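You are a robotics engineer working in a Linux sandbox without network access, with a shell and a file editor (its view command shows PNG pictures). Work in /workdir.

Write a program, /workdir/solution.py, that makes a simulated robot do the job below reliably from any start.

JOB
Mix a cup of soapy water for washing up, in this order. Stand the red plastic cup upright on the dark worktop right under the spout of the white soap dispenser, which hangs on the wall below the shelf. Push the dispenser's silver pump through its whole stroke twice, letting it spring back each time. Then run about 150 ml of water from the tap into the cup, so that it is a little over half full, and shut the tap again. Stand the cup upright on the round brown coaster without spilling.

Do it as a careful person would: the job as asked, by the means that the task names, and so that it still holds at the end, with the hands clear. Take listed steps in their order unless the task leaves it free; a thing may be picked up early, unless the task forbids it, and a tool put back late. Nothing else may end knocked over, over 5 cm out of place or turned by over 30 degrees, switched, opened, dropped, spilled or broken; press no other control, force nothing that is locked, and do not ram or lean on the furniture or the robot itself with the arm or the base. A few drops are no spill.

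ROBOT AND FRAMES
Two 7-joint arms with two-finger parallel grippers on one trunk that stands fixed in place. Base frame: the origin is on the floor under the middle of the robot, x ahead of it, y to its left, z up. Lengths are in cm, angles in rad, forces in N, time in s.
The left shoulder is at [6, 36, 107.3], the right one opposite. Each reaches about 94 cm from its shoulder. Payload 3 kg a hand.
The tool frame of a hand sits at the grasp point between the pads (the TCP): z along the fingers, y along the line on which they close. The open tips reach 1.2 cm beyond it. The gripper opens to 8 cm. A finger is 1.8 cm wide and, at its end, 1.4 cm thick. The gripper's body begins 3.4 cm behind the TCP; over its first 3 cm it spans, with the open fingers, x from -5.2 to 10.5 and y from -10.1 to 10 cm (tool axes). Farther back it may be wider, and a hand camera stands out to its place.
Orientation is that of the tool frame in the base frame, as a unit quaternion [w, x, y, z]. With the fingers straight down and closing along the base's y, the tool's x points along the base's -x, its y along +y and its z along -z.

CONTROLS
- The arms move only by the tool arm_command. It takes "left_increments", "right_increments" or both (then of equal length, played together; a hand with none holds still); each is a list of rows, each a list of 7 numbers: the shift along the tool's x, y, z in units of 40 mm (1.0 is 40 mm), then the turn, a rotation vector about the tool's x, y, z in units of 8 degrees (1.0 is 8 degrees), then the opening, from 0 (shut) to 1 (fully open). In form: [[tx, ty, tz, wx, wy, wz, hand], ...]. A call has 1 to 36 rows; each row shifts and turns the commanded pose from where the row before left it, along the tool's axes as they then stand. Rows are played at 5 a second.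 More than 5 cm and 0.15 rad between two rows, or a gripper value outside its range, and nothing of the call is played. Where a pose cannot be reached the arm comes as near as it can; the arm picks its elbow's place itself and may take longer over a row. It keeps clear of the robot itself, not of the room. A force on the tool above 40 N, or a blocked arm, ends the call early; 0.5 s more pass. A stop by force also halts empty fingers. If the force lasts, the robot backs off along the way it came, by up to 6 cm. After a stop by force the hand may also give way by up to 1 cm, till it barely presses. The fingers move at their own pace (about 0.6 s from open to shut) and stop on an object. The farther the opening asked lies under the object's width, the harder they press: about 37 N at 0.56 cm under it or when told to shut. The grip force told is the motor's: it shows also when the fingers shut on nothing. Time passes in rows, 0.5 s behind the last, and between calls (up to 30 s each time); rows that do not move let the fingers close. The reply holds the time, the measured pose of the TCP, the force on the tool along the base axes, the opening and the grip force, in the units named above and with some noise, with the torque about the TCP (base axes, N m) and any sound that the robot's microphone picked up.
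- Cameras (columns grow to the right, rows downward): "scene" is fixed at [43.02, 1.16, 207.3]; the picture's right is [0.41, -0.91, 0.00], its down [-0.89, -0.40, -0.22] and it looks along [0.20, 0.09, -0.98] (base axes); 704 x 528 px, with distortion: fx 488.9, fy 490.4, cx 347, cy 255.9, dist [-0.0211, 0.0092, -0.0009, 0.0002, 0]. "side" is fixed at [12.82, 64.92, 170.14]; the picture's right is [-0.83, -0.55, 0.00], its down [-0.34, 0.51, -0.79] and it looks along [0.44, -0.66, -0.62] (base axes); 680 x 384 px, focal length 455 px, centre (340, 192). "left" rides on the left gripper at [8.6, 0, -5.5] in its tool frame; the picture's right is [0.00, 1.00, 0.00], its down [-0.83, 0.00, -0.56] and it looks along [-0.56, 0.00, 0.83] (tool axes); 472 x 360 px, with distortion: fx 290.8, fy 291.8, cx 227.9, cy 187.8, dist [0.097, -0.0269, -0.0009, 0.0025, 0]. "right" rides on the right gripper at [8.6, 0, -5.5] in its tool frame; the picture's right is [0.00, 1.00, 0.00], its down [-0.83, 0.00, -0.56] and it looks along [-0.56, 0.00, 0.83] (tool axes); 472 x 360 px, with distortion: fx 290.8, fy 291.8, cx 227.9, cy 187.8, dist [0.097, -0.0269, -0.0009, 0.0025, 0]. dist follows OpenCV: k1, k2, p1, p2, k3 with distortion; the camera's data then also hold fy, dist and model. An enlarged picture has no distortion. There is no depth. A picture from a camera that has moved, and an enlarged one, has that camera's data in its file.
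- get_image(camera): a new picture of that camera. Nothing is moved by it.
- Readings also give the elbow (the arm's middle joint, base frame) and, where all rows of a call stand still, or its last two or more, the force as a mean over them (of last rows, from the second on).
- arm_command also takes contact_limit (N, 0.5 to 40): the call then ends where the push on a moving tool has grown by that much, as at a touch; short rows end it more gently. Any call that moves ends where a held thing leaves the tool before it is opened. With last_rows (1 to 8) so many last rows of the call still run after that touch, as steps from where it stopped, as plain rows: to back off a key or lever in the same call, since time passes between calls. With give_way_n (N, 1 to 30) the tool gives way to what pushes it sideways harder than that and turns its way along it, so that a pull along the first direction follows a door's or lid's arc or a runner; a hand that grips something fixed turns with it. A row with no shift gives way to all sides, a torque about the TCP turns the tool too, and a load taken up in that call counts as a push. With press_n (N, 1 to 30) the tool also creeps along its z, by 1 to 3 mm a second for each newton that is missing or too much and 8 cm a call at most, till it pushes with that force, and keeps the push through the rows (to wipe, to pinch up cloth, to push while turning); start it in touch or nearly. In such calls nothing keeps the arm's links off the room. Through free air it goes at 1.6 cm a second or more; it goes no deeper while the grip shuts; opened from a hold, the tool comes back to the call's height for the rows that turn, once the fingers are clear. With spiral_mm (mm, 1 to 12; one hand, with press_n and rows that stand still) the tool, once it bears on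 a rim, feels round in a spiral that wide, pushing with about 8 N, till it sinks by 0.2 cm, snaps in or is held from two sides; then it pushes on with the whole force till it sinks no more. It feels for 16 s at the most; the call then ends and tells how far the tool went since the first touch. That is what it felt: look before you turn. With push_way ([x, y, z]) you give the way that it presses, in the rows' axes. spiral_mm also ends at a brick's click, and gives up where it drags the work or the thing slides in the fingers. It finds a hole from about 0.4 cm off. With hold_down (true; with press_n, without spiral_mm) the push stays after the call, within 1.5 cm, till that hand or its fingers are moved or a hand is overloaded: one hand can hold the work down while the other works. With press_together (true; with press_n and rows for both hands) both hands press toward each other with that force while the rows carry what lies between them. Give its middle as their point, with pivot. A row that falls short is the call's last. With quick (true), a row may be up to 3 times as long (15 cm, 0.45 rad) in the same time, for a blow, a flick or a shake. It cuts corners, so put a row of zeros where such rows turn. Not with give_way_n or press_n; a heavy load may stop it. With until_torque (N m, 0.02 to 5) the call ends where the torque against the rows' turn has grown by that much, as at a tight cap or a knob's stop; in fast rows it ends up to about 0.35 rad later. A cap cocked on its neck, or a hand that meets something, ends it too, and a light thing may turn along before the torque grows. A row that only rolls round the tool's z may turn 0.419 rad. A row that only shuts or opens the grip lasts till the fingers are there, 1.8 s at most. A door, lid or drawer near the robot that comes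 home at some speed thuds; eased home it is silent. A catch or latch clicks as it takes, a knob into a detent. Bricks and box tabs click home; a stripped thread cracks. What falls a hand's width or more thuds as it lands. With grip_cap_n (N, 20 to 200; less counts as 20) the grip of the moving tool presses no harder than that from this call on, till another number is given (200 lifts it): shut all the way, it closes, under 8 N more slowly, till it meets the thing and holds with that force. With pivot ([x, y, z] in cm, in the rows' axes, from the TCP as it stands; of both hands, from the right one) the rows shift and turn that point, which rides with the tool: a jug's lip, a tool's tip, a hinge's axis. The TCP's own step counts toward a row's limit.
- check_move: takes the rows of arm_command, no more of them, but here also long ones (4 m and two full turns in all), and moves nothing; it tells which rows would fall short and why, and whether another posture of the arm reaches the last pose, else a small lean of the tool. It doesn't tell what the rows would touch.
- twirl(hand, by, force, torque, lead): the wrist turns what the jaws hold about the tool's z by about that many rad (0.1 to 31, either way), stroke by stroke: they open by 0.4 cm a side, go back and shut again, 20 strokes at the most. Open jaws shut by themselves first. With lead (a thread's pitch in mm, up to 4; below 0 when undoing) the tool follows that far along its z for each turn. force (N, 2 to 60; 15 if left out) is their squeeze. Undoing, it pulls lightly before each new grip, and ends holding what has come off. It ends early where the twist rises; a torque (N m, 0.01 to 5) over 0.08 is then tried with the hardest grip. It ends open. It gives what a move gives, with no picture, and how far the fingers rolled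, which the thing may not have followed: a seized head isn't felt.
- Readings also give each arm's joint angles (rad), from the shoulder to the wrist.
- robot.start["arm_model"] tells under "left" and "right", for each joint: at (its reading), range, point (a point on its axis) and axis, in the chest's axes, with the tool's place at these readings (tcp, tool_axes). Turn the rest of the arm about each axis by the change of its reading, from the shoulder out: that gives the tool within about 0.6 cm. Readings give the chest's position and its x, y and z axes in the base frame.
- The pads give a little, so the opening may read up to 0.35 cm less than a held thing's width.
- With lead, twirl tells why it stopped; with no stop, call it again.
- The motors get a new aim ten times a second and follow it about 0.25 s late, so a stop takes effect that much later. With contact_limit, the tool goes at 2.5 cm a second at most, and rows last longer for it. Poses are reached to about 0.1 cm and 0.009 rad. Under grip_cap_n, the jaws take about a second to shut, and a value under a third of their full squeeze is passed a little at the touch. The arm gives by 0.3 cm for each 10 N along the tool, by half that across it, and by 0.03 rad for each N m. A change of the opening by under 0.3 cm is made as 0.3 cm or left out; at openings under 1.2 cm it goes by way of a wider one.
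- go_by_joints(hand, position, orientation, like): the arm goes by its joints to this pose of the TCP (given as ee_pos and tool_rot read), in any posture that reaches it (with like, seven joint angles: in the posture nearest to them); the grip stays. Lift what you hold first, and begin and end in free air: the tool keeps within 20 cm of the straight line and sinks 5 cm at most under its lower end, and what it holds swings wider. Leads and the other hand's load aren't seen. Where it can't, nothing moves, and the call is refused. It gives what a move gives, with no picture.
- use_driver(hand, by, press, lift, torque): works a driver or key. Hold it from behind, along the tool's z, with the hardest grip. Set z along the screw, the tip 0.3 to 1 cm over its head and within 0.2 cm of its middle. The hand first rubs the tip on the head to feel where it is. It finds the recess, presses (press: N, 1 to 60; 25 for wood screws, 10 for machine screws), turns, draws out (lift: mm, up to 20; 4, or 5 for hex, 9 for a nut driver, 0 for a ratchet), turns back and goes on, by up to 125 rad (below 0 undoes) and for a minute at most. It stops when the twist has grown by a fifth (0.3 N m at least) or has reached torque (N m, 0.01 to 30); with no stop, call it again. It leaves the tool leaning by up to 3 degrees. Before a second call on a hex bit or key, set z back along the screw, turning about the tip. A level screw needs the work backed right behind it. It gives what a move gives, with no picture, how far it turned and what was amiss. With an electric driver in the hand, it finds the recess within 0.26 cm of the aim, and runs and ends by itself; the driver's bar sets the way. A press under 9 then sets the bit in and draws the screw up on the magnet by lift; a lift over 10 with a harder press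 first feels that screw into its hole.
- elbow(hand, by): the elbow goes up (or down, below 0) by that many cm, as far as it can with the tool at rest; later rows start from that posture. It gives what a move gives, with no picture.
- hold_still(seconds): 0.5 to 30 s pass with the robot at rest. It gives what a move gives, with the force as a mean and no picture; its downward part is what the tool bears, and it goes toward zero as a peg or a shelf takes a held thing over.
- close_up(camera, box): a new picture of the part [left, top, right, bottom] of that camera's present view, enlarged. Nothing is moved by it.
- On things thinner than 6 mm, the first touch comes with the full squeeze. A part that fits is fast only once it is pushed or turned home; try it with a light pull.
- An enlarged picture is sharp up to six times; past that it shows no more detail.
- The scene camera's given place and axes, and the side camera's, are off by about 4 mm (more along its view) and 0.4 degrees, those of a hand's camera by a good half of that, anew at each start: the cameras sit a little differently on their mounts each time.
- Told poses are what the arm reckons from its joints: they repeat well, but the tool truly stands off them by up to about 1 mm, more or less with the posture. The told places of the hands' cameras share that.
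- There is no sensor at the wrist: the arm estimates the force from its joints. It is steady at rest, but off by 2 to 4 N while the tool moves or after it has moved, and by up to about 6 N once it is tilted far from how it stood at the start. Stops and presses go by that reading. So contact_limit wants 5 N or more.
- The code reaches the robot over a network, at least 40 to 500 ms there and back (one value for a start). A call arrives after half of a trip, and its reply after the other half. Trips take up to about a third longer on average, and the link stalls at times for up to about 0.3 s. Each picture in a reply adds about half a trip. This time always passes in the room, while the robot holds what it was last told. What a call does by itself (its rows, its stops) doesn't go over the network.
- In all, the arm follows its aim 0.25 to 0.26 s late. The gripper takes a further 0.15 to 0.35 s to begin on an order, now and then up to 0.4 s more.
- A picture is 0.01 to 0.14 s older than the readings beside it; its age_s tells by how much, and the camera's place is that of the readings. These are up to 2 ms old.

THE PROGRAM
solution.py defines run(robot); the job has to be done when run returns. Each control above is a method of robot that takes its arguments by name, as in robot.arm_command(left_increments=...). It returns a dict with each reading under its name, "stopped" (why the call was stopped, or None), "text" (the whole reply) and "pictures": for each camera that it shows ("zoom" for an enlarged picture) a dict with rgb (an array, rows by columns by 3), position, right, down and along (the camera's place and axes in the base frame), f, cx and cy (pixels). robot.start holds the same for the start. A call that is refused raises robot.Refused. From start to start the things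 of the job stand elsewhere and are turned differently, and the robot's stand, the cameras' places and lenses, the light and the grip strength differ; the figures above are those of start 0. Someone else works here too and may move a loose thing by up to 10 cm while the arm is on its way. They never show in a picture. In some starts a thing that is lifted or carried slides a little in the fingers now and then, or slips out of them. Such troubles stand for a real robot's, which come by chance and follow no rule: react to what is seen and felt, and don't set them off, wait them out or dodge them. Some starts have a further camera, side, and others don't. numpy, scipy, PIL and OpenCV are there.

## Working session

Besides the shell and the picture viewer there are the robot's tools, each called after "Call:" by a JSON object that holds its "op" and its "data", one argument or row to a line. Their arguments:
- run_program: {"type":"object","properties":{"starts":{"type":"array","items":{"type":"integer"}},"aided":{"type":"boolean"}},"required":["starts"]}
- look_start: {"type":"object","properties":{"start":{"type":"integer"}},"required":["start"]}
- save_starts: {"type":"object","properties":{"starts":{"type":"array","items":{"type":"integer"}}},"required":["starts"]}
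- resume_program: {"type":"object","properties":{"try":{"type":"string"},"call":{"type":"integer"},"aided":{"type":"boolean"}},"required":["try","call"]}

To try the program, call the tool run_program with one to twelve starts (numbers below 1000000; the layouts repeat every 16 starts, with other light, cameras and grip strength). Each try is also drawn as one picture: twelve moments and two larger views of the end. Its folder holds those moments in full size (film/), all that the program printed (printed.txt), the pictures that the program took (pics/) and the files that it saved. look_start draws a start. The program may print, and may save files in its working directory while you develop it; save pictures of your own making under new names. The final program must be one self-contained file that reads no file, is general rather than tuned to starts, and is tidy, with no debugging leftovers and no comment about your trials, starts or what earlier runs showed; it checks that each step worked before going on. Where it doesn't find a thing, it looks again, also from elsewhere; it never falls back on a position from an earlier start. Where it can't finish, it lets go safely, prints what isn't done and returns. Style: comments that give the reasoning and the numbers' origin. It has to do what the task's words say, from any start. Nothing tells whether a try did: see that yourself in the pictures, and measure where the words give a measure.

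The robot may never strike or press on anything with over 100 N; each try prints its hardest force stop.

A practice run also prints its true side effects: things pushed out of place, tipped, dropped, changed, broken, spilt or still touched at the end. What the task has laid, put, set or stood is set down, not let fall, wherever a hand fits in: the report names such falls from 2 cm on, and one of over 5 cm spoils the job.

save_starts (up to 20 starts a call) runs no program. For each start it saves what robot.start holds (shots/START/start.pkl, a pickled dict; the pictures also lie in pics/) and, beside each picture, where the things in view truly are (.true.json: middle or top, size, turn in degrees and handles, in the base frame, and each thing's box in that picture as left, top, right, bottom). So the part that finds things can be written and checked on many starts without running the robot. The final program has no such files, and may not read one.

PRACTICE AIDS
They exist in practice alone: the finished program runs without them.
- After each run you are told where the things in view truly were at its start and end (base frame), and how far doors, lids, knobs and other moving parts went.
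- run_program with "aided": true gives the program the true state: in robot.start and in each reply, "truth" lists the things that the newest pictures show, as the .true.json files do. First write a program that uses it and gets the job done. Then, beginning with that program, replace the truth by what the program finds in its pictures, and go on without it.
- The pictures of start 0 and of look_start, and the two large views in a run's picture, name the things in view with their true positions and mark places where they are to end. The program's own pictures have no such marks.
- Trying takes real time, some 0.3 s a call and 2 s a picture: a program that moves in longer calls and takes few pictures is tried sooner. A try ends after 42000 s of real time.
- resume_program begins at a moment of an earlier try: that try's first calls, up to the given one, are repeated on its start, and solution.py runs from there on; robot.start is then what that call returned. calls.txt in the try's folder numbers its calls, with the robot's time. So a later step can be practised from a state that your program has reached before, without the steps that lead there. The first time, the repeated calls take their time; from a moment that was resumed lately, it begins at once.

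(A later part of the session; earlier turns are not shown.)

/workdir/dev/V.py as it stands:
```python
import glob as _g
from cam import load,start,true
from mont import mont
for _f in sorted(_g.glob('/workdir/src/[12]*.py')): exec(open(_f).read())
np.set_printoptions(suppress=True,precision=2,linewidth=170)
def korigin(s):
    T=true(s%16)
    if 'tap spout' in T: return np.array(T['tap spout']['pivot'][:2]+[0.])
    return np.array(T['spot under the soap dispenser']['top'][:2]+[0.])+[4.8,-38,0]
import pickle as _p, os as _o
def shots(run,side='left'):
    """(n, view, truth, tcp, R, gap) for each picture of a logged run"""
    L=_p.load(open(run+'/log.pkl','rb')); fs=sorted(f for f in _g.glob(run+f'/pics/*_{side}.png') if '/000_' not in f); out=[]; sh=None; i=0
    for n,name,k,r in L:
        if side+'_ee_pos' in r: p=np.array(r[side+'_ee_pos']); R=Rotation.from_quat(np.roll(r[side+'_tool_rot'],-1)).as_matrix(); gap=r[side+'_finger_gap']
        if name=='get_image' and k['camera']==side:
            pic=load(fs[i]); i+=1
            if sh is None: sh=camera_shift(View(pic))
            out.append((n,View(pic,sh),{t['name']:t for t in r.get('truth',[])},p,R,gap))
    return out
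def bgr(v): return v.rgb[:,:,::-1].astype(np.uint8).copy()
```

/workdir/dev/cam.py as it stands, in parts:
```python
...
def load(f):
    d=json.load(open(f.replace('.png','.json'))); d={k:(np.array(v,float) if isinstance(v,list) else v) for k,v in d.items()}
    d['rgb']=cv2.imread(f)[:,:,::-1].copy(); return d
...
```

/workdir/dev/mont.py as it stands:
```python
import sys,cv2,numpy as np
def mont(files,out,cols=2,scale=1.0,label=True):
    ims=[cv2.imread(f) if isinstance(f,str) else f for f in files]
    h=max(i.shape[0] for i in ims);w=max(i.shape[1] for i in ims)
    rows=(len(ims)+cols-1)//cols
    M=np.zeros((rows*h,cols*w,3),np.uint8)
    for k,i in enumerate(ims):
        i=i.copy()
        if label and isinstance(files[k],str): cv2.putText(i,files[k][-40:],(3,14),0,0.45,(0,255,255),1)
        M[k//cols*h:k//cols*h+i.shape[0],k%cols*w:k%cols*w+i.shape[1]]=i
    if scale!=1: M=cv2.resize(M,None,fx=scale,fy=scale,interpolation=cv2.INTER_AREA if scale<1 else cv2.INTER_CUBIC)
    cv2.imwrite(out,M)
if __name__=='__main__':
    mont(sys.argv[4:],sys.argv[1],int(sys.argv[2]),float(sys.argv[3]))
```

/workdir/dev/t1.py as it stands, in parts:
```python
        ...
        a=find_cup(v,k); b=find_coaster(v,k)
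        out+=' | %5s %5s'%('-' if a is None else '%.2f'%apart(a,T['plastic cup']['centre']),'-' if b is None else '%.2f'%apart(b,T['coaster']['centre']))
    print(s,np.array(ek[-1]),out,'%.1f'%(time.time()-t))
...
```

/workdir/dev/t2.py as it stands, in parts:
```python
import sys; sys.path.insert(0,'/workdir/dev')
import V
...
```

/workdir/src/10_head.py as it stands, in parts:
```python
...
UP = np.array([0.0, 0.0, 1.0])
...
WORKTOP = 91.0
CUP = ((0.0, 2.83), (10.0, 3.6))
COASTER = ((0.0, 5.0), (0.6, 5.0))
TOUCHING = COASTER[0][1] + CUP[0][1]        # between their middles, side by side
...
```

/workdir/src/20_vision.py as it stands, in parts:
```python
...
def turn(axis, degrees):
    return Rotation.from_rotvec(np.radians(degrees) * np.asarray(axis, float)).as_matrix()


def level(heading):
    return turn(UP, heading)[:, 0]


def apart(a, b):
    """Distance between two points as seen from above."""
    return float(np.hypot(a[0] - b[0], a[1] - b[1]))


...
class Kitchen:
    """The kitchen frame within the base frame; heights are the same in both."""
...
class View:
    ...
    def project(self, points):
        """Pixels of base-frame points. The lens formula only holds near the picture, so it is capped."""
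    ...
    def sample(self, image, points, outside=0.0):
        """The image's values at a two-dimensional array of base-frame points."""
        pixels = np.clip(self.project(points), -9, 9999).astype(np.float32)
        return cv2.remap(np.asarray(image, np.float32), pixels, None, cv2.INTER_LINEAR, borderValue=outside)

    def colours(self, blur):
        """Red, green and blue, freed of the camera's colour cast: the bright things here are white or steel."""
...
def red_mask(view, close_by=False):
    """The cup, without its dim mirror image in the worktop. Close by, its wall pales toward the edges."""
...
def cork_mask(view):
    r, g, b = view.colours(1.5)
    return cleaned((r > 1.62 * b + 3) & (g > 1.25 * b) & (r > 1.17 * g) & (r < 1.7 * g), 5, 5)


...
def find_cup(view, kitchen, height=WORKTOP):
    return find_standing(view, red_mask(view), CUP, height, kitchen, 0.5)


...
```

```bash
cd /workdir && grep -v ' home' runs/010_start9/trace.txt | cut -c1-150; cat > dev/loads.py <<'E'
import sys,pickle,numpy as np
np.set_printoptions(suppress=True,precision=1,linewidth=200)
for run in sys.argv[1:]:
    L=pickle.load(open(run+'/log.pkl','rb')); S=[]; print(run)
    for n,name,k,r in L:
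        if name=='hold_still': S.append((r['clock'],-r['left_mean force'][2]*102))
        elif S:
            S=np.array(S); S-=S[0]; f=np.polyfit(*S.T,1); print('  T %.0f f %.2f'%(S[-1,0],f[0]),(S[:,1]-np.polyval(f,S[:,0])).round().astype(int)); S=[]
E
python3 dev/loads.py runs/010_* runs/009_start0 runs/009_start13
cat > /tmp/c.py <<'E'
import sys; sys.path.insert(0,'/workdir/dev')
from V import *
import glob
ims=[]
for run in sorted(glob.glob('runs/010_*')):
  for n,v,T,p,R,gap in shots(run)[-3:]:
    c=np.array(T['plastic cup']['centre']); u,w=v.project(c+[0,0,4]).astype(int)
    im=cv2.getRectSubPix(bgr(v),(110,110),(float(u),float(w))); im=cv2.resize(im,None,fx=2.2,fy=2.2,interpolation=cv2.INTER_CUBIC)
    im=(255*(im/255.)**.7).astype(np.uint8)
    cv2.putText(im,run[-7:]+' '+str(n),(5,15),0,.5,(0,255,255)); ims.append(im)
print(T['plastic cup'])
mont(ims,'/tmp/m.jpg',6)
E
python3 /tmp/c.py
```

```text
[12 t14] kitchen [ 87.95 -17.     0.  ] 0.0 nozzle [ 69.24 -16.83 113.97] button [ 83.95  21.11 121.83]
[17 t19] survey [44.11 16.73 91.  ] [59.34 25.08 91.  ]
[20 t22] face 10 [ 34.66  15.06 113.  ] [44.24 16.56 91.  ]
[22 t24] face 10 [ 34.79  14.9  102.64] [39.17 17.   91.  ]
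[27 t29] elbow [-22.51  27.71 121.  ] [-11.31  45.6  133.29] [0.02 0.05 0.04]
[28 t29] face 20 [ 30.16  13.72 113.  ] [39.09 16.98 91.  ]
[30 t30] face 20 [ 30.08  13.7  102.64] [39.18 17.   91.  ]
[33 t35] between [-0.19 -0.15 -0.   -0.33  0.81]
[34 t37] plan [0. 0. 0.] [0. 0. 0.]
[37 t40] elbow [-20.41  19.3  116.7 ] [-12.49  29.39 133.4 ] [-0.04  0.13  0.03]
[40 t47] slide [-0.24 -0.06  0.03 -0.19  0.46]
[44 t53] down [-0.02  0.07 -0.06] [ 0.6 -0.3  2.3] True
[48 t60] under [82.94 21.32 91.  ] None
[66 t92] sprang -0.17
[68 t95] under [82.86 21.34 91.  ] None
[86 t128] sprang -0.17
[88 t130] under [82.85 21.37 91.  ] None
[93 t140] survey [82.8  21.38 91.  ] [59.36 25.09 91.  ]
[96 t143] face 10 [ 73.35  19.71 113.  ] [82.97 21.21 91.  ]
[98 t145] face 10 [ 73.52  19.55 102.64] [83.   21.15 91.  ]
[102 t149] between [-0.06  0.   -0.03 -0.12  1.44]
[108 t162] elbow [ 34.09  31.11 123.19] [ 29.1   24.79 127.51] [-0.08  0.03  0.05]
[110 t162] slide [-0.11  0.03 -1.03  1.48 -0.17]
[120 t174] lever [ 87.73 -23.49 104.8 ] 1.2 [ 1.5 -0.7 -1. ]
[126 t183] open 4.0 4.66 31 [-0.61  0.01 -0.04] [-1.   0.3 -0.2]
[140 t202] full 5.29 138
[158 t231] drip -0.68
[167 t247] elbow [  3.49   5.72 119.18] [  7.1   16.6  133.49] [ 0.07  0.09 -0.11]
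[169 t248] slide [-0.22  0.02 -1.01  1.51 -1.1 ]
[172 t248] coaster [58.7  24.27 91.  ] [None, array([59.99, 23.72, 91.  ])]
[177 t254] down [ 0.04 -0.01  0.63] [1.3 3.5 0.6] True
[185 t267] survey [59.99 25.4  91.  ] [59.43 25.05 91.  ]
runs/010_start10
  T 20 f 6.46 [ 4  1 -1 -2 -2 -1 -1 -1  0 -1  0  1  3]
  T 12 f -0.31 [ 1  2 -1 -2 -1  0  0  2]
runs/010_start3
  T 27 f 4.93 [ 1 -2 -3  3 -1 -1  3  3  1  0  3 -2 -4  0 -2  3 -2  0  1  0]
  T 10 f 0.81 [-1  1  0  0  2 -2  1 -1]
  T 10 f -0.38 [ 2 -1  0 -1 -1 -4  2  2]
runs/010_start5
  T 32 f 4.35 [ 2  4  7  5  3  2 -4 -6 -7 -8 -8 -7 -1 -1  3  2  2  5  6  1]
  T 12 f -0.23 [ 0  0  1 -1  1  0 -2  1]
runs/010_start6
  T 23 f 5.95 [ 4  2 -1 -2 -3 -1  0  0 -1  0  0  1  0  1  0]
  T 12 f -0.69 [-1  1  1 -1  0 -1  1  0]
runs/010_start8
  T 29 f 4.74 [ 4  3  2  0  0 -1 -1 -3 -4 -4 -2  0  1  2  2  0  0  1  1  2]
  T 11 f -0.32 [ 1  0  0  0 -1 -1  1  0]
runs/010_start9
  T 25 f 5.29 [ 3  1 -1 -1  0 -1 -2  0  1 -1 -1  0  2 -2  0 -1 -2  1  3]
  T 10 f -0.68 [-1  0  1  2  0 -1  0  1]
runs/009_start0
  T 25 f 5.26 [ 0  2  1  2 -1 -3 -1  1 -1 -1  1 -2  0 -2  1  3]
  T 12 f 0.36 [-2  1  2  1 -2 -1  0  1]
runs/009_start13
  T 25 f 5.40 [ 8  4  1  0  0  0 -5 -7 -5 -2 -2 -3 -1  2  3  4  4]
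  T 11 f 0.05 [ 1  0 -1  0  0  0  2 -1]
{'name': 'plastic cup', 'centre': [59.5, 25.1, 96.6], 'size': [7.4, 7.2, 10.0], 'yaw': -66.0, 'tilt': 0, 'foot_top_z': [91.6, 101.6]}
```

View /tmp/m.jpg

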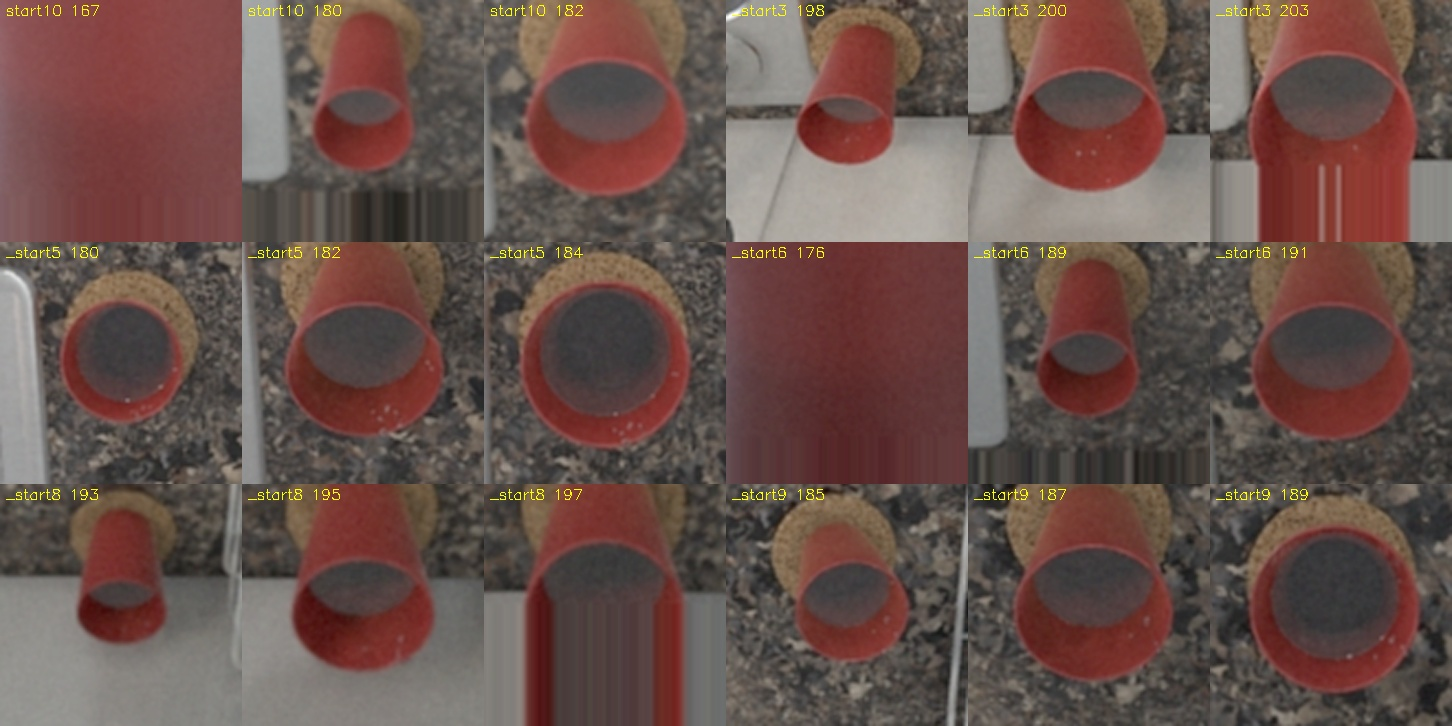

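```bash
cd /workdir && cat >> src/20_vision.py <<'E'
def water_in_cup(view, foot):
    """The ml in the standing cup, from where its red far wall meets the grey surface, or None."""
    r, g, b = view.colours(0.8)
    heights = np.arange(0.2, 12, 0.05)
    radii = CUP[0][1] - CUP_WALL + (CUP[1][1] - CUP[0][1]) * heights / CUP[1][0]
    away = np.degrees(np.arctan2(*(foot - view.eye)[1::-1]))
    wall = np.array([foot + radii[:, None] * level(away + a) + heights[:, None] * UP for a in range(-30, 31, 5)])
    rise = gaussian_filter1d(view.sample(np.log(2 * r / (g + b)), wall).mean(axis=0), 3, order=1)
    # The far rim, where the red ends again, takes out an error in the cup's range.
    rim = heights[np.argmin(np.where(heights > 8.5, rise, 0))]
    hidden = CUP[1][0] - 6.3 * (view.eye[2] - foot[2] - CUP[1][0]) / max(apart(view.eye, foot) - CUP[1][1], 1)
    rise = np.where((heights > hidden) & (heights < rim - 0.7), rise, 0)
    global LAST; LAST = rise.max(), heights[np.argmax(rise)], rim, hidden  #DEV
    if rise.max() < 0.012:
        return None
    return 0.05 * np.pi * np.sum(radii[heights < heights[np.argmax(rise)] + CUP[1][0] - rim] ** 2)


E
sed -i 's/^COASTER = /CUP_WALL = 0.12\nCOASTER = /' src/10_head.py
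cat > dev/level.py <<'E'
import sys; sys.path.insert(0,'/workdir/dev')
import V
from V import *
for run in sys.argv[1:]:
  K=Kitchen(korigin(int(run.split('start')[1])),0); print(run)
  for n,v,T,p,R,gap in shots(run)[-3:]:
    if p[2]<105: continue
    e=find_cup(v,K,91.6); c=np.array(T['plastic cup']['centre'])-[0,0,5] if T else e
    if c is None: continue
    print('  ',n,water_in_cup(v,c),np.array(V.LAST),None if e is None else (e-c,water_in_cup(v,e)))
E
python3 dev/level.py runs/010_* runs/009_start0 | sed 's/np.float64//g; s/\(\.[0-9][0-9]\)[0-9]*/\1/g'
```

```text
runs/010_start10
   180 168.06 [0.07 5.95 9.7  2.83] (array([-0.25,  0.03,  0.  ]), (169.67))
   182 158.52 [ 0.05  6.   10.05 -2.6 ] (array([-0.08, -0.12,  0.  ]), (163.27))
runs/010_start3
   198 160.10 [0.06 5.85 9.85 3.44] (array([-0.14,  0.03,  0.  ]), (160.10))
   200 155.37 [0.07 5.75 9.9  0.82] (array([-0.14,  0.03,  0.  ]), (155.37))
   203 199.20 [ 0.07  5.75  8.55 -1.35] (array([-0.11,  0.02,  0.  ]), (202.56))
runs/010_start5
   180 177.74 [  0.04   6.2    9.65 -49.97] (array([-0.05, -0.09,  0.  ]), (177.74))
   182 174.50 [ 0.07  6.25  9.8  -2.46] (array([-0.12, -0.  ,  0.  ]), (174.50))
   184 172.88 [   0.04    6.1     9.7  -114.92] (array([-0.14, -0.03,  0.  ]), (174.50))
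runs/010_start6
   189 177.74 [ 0.08  6.6  10.05  2.44] (array([ 0.13, -0.16,  0.  ]), (177.74))
   191 172.88 [ 0.06  6.45 10.05 -2.79] (array([ 0.09, -0.07,  0.  ]), (172.88))
runs/010_start8
   193 181.00 [0.08 6.25 9.6  3.57] (array([-0.33, -0.11,  0.  ]), (182.63))
   195 172.88 [0.08 6.15 9.75 1.82] (array([-0.25, -0.04,  0.  ]), (174.50))
   197 None [ 0.    0.2   0.2  -0.16] (array([-0.17, -0.1 ,  0.  ]), None)
runs/010_start9
   185 163.27 [ 0.04  6.2  10.1  -4.62] (array([0.16, 0.22, 0.  ]), (161.69))
   187 158.52 [ 0.07  6.   10.05 -2.97] (array([0.06, 0.15, 0.  ]), (158.52))
   189 139.85 [   0.04    6.15   10.8  -162.35] (array([-0.03,  0.12,  0.  ]), (139.85))
runs/009_start0
   165 161.69 [0.05 5.9  9.85 0.21] (array([-0.01, -0.24,  0.  ]), (161.69))
   167 158.52 [ 0.06  5.95 10.   -2.9 ] (array([-0.01, -0.2 ,  0.  ]), (158.52))
   169 146.02 [   0.03    6.     10.45 -160.71] (array([-0.12, -0.11,  0.  ]), (147.57))
```

```bash
cd /workdir && cat > dev/flow.py <<'E'
import sys,pickle,numpy as np
np.set_printoptions(suppress=True,precision=1,linewidth=200)
for run in sys.argv[1:]:
    L=pickle.load(open(run+'/log.pkl','rb')); out=[]; t0=None; prev=None
    for n,name,k,r in L:
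        for t in r.get('truth',[]):
            if t['name']=='tap lever' and 'clock' in r:
                if t['now']>0.15 and t0 is None: t0=prev; x0=px
                prev=r['clock']; px=r['right_ee_pos'][0]
                if t0 and (name!='hold_still' or t['now']!=out[-1][1] or L[n][1]!='hold_still') and t['now']>0.3: out.append((round(r['clock']-t0,1),t['now'],round((x0-px)/8.6*57.3,1)))
    print(run,*out)
E
python3 dev/flow.py runs/010_* runs/009_start0 runs/009_start13
```

```text
runs/010_start10 (1.7, 0.6, -0.5) (3.1, 4.6, 3.3) (4.8, 4.7, 3.4) (6.6, 4.8, 3.5) (8.2, 4.9, 3.5) (11.6, 5.0, 3.7) (14.9, 5.1, 3.9) (18.3, 5.2, 3.9) (21.7, 5.3, 4.1) (25.1, 5.3, 4.1) (26.6, 3.0, 1.8) (27.7, 2.4, 1.3) (28.8, 2.0, 0.7) (31.4, 1.5, 0.0) (33.8, 1.0, -0.4) (36.3, 0.4, -0.9)
runs/010_start3 (1.3, 3.6, 3.5) (2.7, 4.0, 3.9) (5.5, 4.1, 4.0) (8.3, 4.2, 4.1) (12.6, 4.3, 4.2) (21.0, 4.4, 4.3) (29.5, 4.4, 4.3) (30.7, 1.9, 1.9) (31.6, 1.8, 1.7) (32.4, 1.3, 1.1) (34.6, 0.9, 0.7) (36.8, 0.6, 0.4)
runs/010_start5 (1.5, 3.5, 3.5) (3.2, 3.6, 3.6) (4.8, 3.7, 3.7) (6.5, 3.8, 3.8) (8.1, 3.9, 3.9) (11.4, 4.0, 3.8) (14.7, 4.1, 3.9) (18.1, 4.2, 4.0) (23.0, 4.3, 4.1) (29.7, 4.4, 4.1) (34.7, 4.4, 4.2) (36.0, 2.4, 2.1) (37.1, 1.9, 1.7) (39.5, 1.7, 1.5) (42.0, 1.3, 1.3) (44.4, 0.8, 0.7)
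runs/010_start6 (1.4, 4.3, 4.1) (3.0, 4.5, 4.3) (4.7, 4.6, 4.4) (6.3, 4.7, 4.5) (8.0, 4.8, 4.5) (11.2, 4.9, 4.5) (14.5, 5.0, 4.7) (17.8, 5.1, 4.7) (22.6, 5.2, 4.7) (25.9, 5.2, 4.7) (27.3, 2.7, 2.1) (28.4, 2.4, 1.8) (29.4, 1.8, 1.4) (31.8, 1.0, 0.5) (34.2, 0.6, 0.2)
runs/010_start8 (2.9, 3.8, 4.3) (4.4, 3.9, 4.4) (7.6, 4.0, 4.5) (9.1, 4.1, 4.6) (12.1, 4.2, 4.7) (16.6, 4.3, 4.9) (22.8, 4.4, 4.9) (30.4, 4.5, 5.1) (33.4, 4.5, 5.1) (34.7, 2.6, 3.0) (35.8, 1.9, 2.4) (38.2, 1.8, 2.2) (40.6, 0.9, 1.4) (42.9, 0.5, 0.8)
runs/010_start9 (2.4, 3.9, 3.6) (3.8, 4.0, 3.7) (5.1, 4.1, 3.7) (6.5, 4.2, 3.9) (7.9, 4.3, 3.9) (10.7, 4.4, 4.0) (13.5, 4.5, 4.1) (19.1, 4.6, 4.1) (23.3, 4.7, 4.1) (28.9, 4.7, 4.2) (30.1, 2.5, 1.9) (30.9, 2.3, 1.7) (31.7, 1.8, 1.0) (33.9, 1.1, 0.4) (36.0, 0.4, -0.1)
runs/009_start0 (1.4, 4.1, 4.0) (3.0, 4.2, 4.1) (4.7, 4.3, 4.1) (8.0, 4.4, 4.3) (13.0, 4.5, 4.3) (19.7, 4.6, 4.4) (28.1, 4.6, 4.5) (29.5, 2.4, 2.2) (30.5, 1.8, 1.6) (32.7, 1.6, 1.3) (34.7, 1.3, 1.1) (36.8, 0.6, 0.3) (46.5, 0.6, 0.4) (48.1, 0.7, 0.5) (49.8, 0.8, 0.6) (53.1, 0.9, 0.7) (56.3, 1.0, 0.8) (59.6, 1.1, 0.9) (60.6, 1.1, 0.9) (62.3, 1.1, 0.8) (64.6, 1.1, 34.2) (65.6, 1.1, 32.1) (69.7, 1.1, 196.3) (76.5, 1.1, 196.3) (80.0, 1.1, 196.4) (81.3, 1.1, 196.4) (84.4, 1.1, 196.4) (85.6, 1.1, 196.4) (88.3, 1.1, 196.4) (89.9, 1.1, 196.3) (92.4, 1.1, 196.4) (94.3, 1.1, 196.4) (95.4, 1.1, 196.4) (98.3, 1.1, 196.4) (100.4, 1.1, 196.8)
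runs/009_start13 (2.9, 4.1, 3.7) (4.5, 4.2, 3.8) (7.6, 4.3, 3.9) (12.2, 4.4, 4.0) (18.4, 4.5, 4.1) (27.8, 4.6, 4.0) (29.3, 4.6, 4.0) (30.7, 2.3, 1.7) (31.6, 1.7, 1.3) (33.6, 1.6, 1.1) (35.5, 0.9, 0.4) (37.5, 0.8, 0.3) (39.5, 0.4, -0.1) (48.7, 0.6, -0.1) (50.2, 0.7, 0.0) (53.3, 0.8, 0.1) (54.9, 0.9, 0.1) (59.6, 1.0, 0.3) (61.1, 1.0, 0.4) (62.1, 1.0, 0.4) (63.8, 1.1, 0.4) (66.1, 1.1, 34.0) (67.1, 1.1, 32.7) (70.3, 1.1, 198.5) (77.0, 1.1, 198.4) (79.7, 1.1, 198.4) (80.8, 1.1, 198.4) (84.0, 1.1, 198.4) (85.2, 1.1, 198.4) (87.3, 1.1, 198.5)
```

```bash
cd /workdir && sed -i 's/^CUP_WALL = 0.12/CUP_WALL = 0.2/' src/10_head.py && cat >> src/20_vision.py <<'E'
def coaster_past_cup(view, near):
    """The coaster within 11 cm of near, from the little that shows of it beside the held cup, or None."""
    cell, radius = 0.1, COASTER[1][1]
    steps = np.arange(-160, 161) * cell
    grid = np.stack(np.meshgrid(near[0] + steps, near[1] + steps, WORKTOP + COASTER[1][0], indexing="ij"), axis=-1)
    grid = grid[:, :, 0]
    clear = 1 - cv2.dilate(red_mask(view, close_by=True), np.ones((9, 9), np.uint8))
    votes = view.sample(clear * (2.0 * cork_mask(view) - 1), grid)      # for cork, against bare worktop
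    disc = (np.hypot(steps[110:-110], steps[110:-110, None]) < radius).astype(np.float32)
    _, score, _, (j, i) = cv2.minMaxLoc(cv2.matchTemplate(votes, disc, cv2.TM_CCORR))
    global LAST; LAST = score * cell ** 2  #DEV
    return np.append(grid[i + 50, j + 50, :2], WORKTOP) if score * cell ** 2 > 2.0 else None


E
cat > /tmp/c.py <<'E'
import sys; sys.path.insert(0,'/workdir/dev')
import V
from V import *
import glob
for run in sorted(glob.glob('runs/010_*'))+['runs/009_start0','runs/009_start13']:
  print(run); cs=None
  for n,v,T,p,R,gap in shots(run):
    if 'coaster' in T: cs=np.array(T['coaster']['centre'])
    if p[2]>104 or gap>7.6: continue
    e=coaster_past_cup(v,p); N=R@turn([0,1,0],132).T
    print('  ',n,((cs-p)@N)[:2].round(),None if e is None else ((e-cs)@N)[:2],round(V.LAST,1))
E
python3 /tmp/c.py
```

```text
runs/010_start10
   32 [-8. -2.] None 0.0
   43 [-7. -3.] None 0.0
   115 [-21.  26.] None 0.0
   166 [ 1. -0.] [-0.61 -0.06] 11.1
   167 [ 1. -0.] [-0.71 -0.04] 11.1
runs/010_start3
   31 [ 9. -4.] [-0.75  0.23] 17.7
   42 [ 2. -8.] [-0.35  0.4 ] 40.6
   108 [-14.  32.] None 0.0
   180 [ 1. -0.] [-0.43 -0.04] 14.6
   181 [ 1. -0.] [-0.43 -0.04] 14.6
runs/010_start5
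   32 [-36.   2.] None 0.0
   106 [-38.   1.] None 0.0
   166 [ 1. -0.] [-1.07 -0.02] 17.2
   167 [ 1. -0.] [-1.07 -0.02] 17.3
runs/010_start6
   33 [-8. -1.] None 0.0
   47 [-8. -2.] None 0.0
   120 [-24.  25.] None 0.0
   175 [1. 0.] [-0.29  0.04] 17.3
   176 [1. 0.] [-0.29  0.04] 17.2
runs/010_start8
   32 [5. 8.] [-0.91 -0.48] 58.9
   43 [8. 4.] [-1.12 -0.46] 17.4
   118 [-21.  40.] None 0.0
   175 [ 1. -0.] [-0.65 -0.02] 18.2
   176 [ 1. -0.] [-0.65 -0.02] 18.1
runs/010_start9
   40 [-22.   8.] None 0.0
   110 [-38.  16.] None 0.0
   169 [ 0. -0.] [-0.78  0.02] 10.6
   170 [ 0. -0.] [-0.78  0.02] 10.6
runs/009_start0
   29 [28.  6.] None 0.0
   33 [-14.   7.] None 0.0
   96 [-14.   7.] None 0.0
   99 [-33.  23.] None 0.0
   152 [1. 0.] [-0.63 -0.07] 9.8
   153 [1. 0.] [-0.63 -0.07] 9.6
runs/009_start13
   29 [30. -2.] None 0.0
   33 [-17.   9.] None 0.0
   101 [-18.   9.] None 0.0
   104 [-37.  20.] None 0.0
   158 [1. 0.] [-0.7  -0.01] 14.9
   159 [1. 0.] [-0.7  -0.01] 14.9
```

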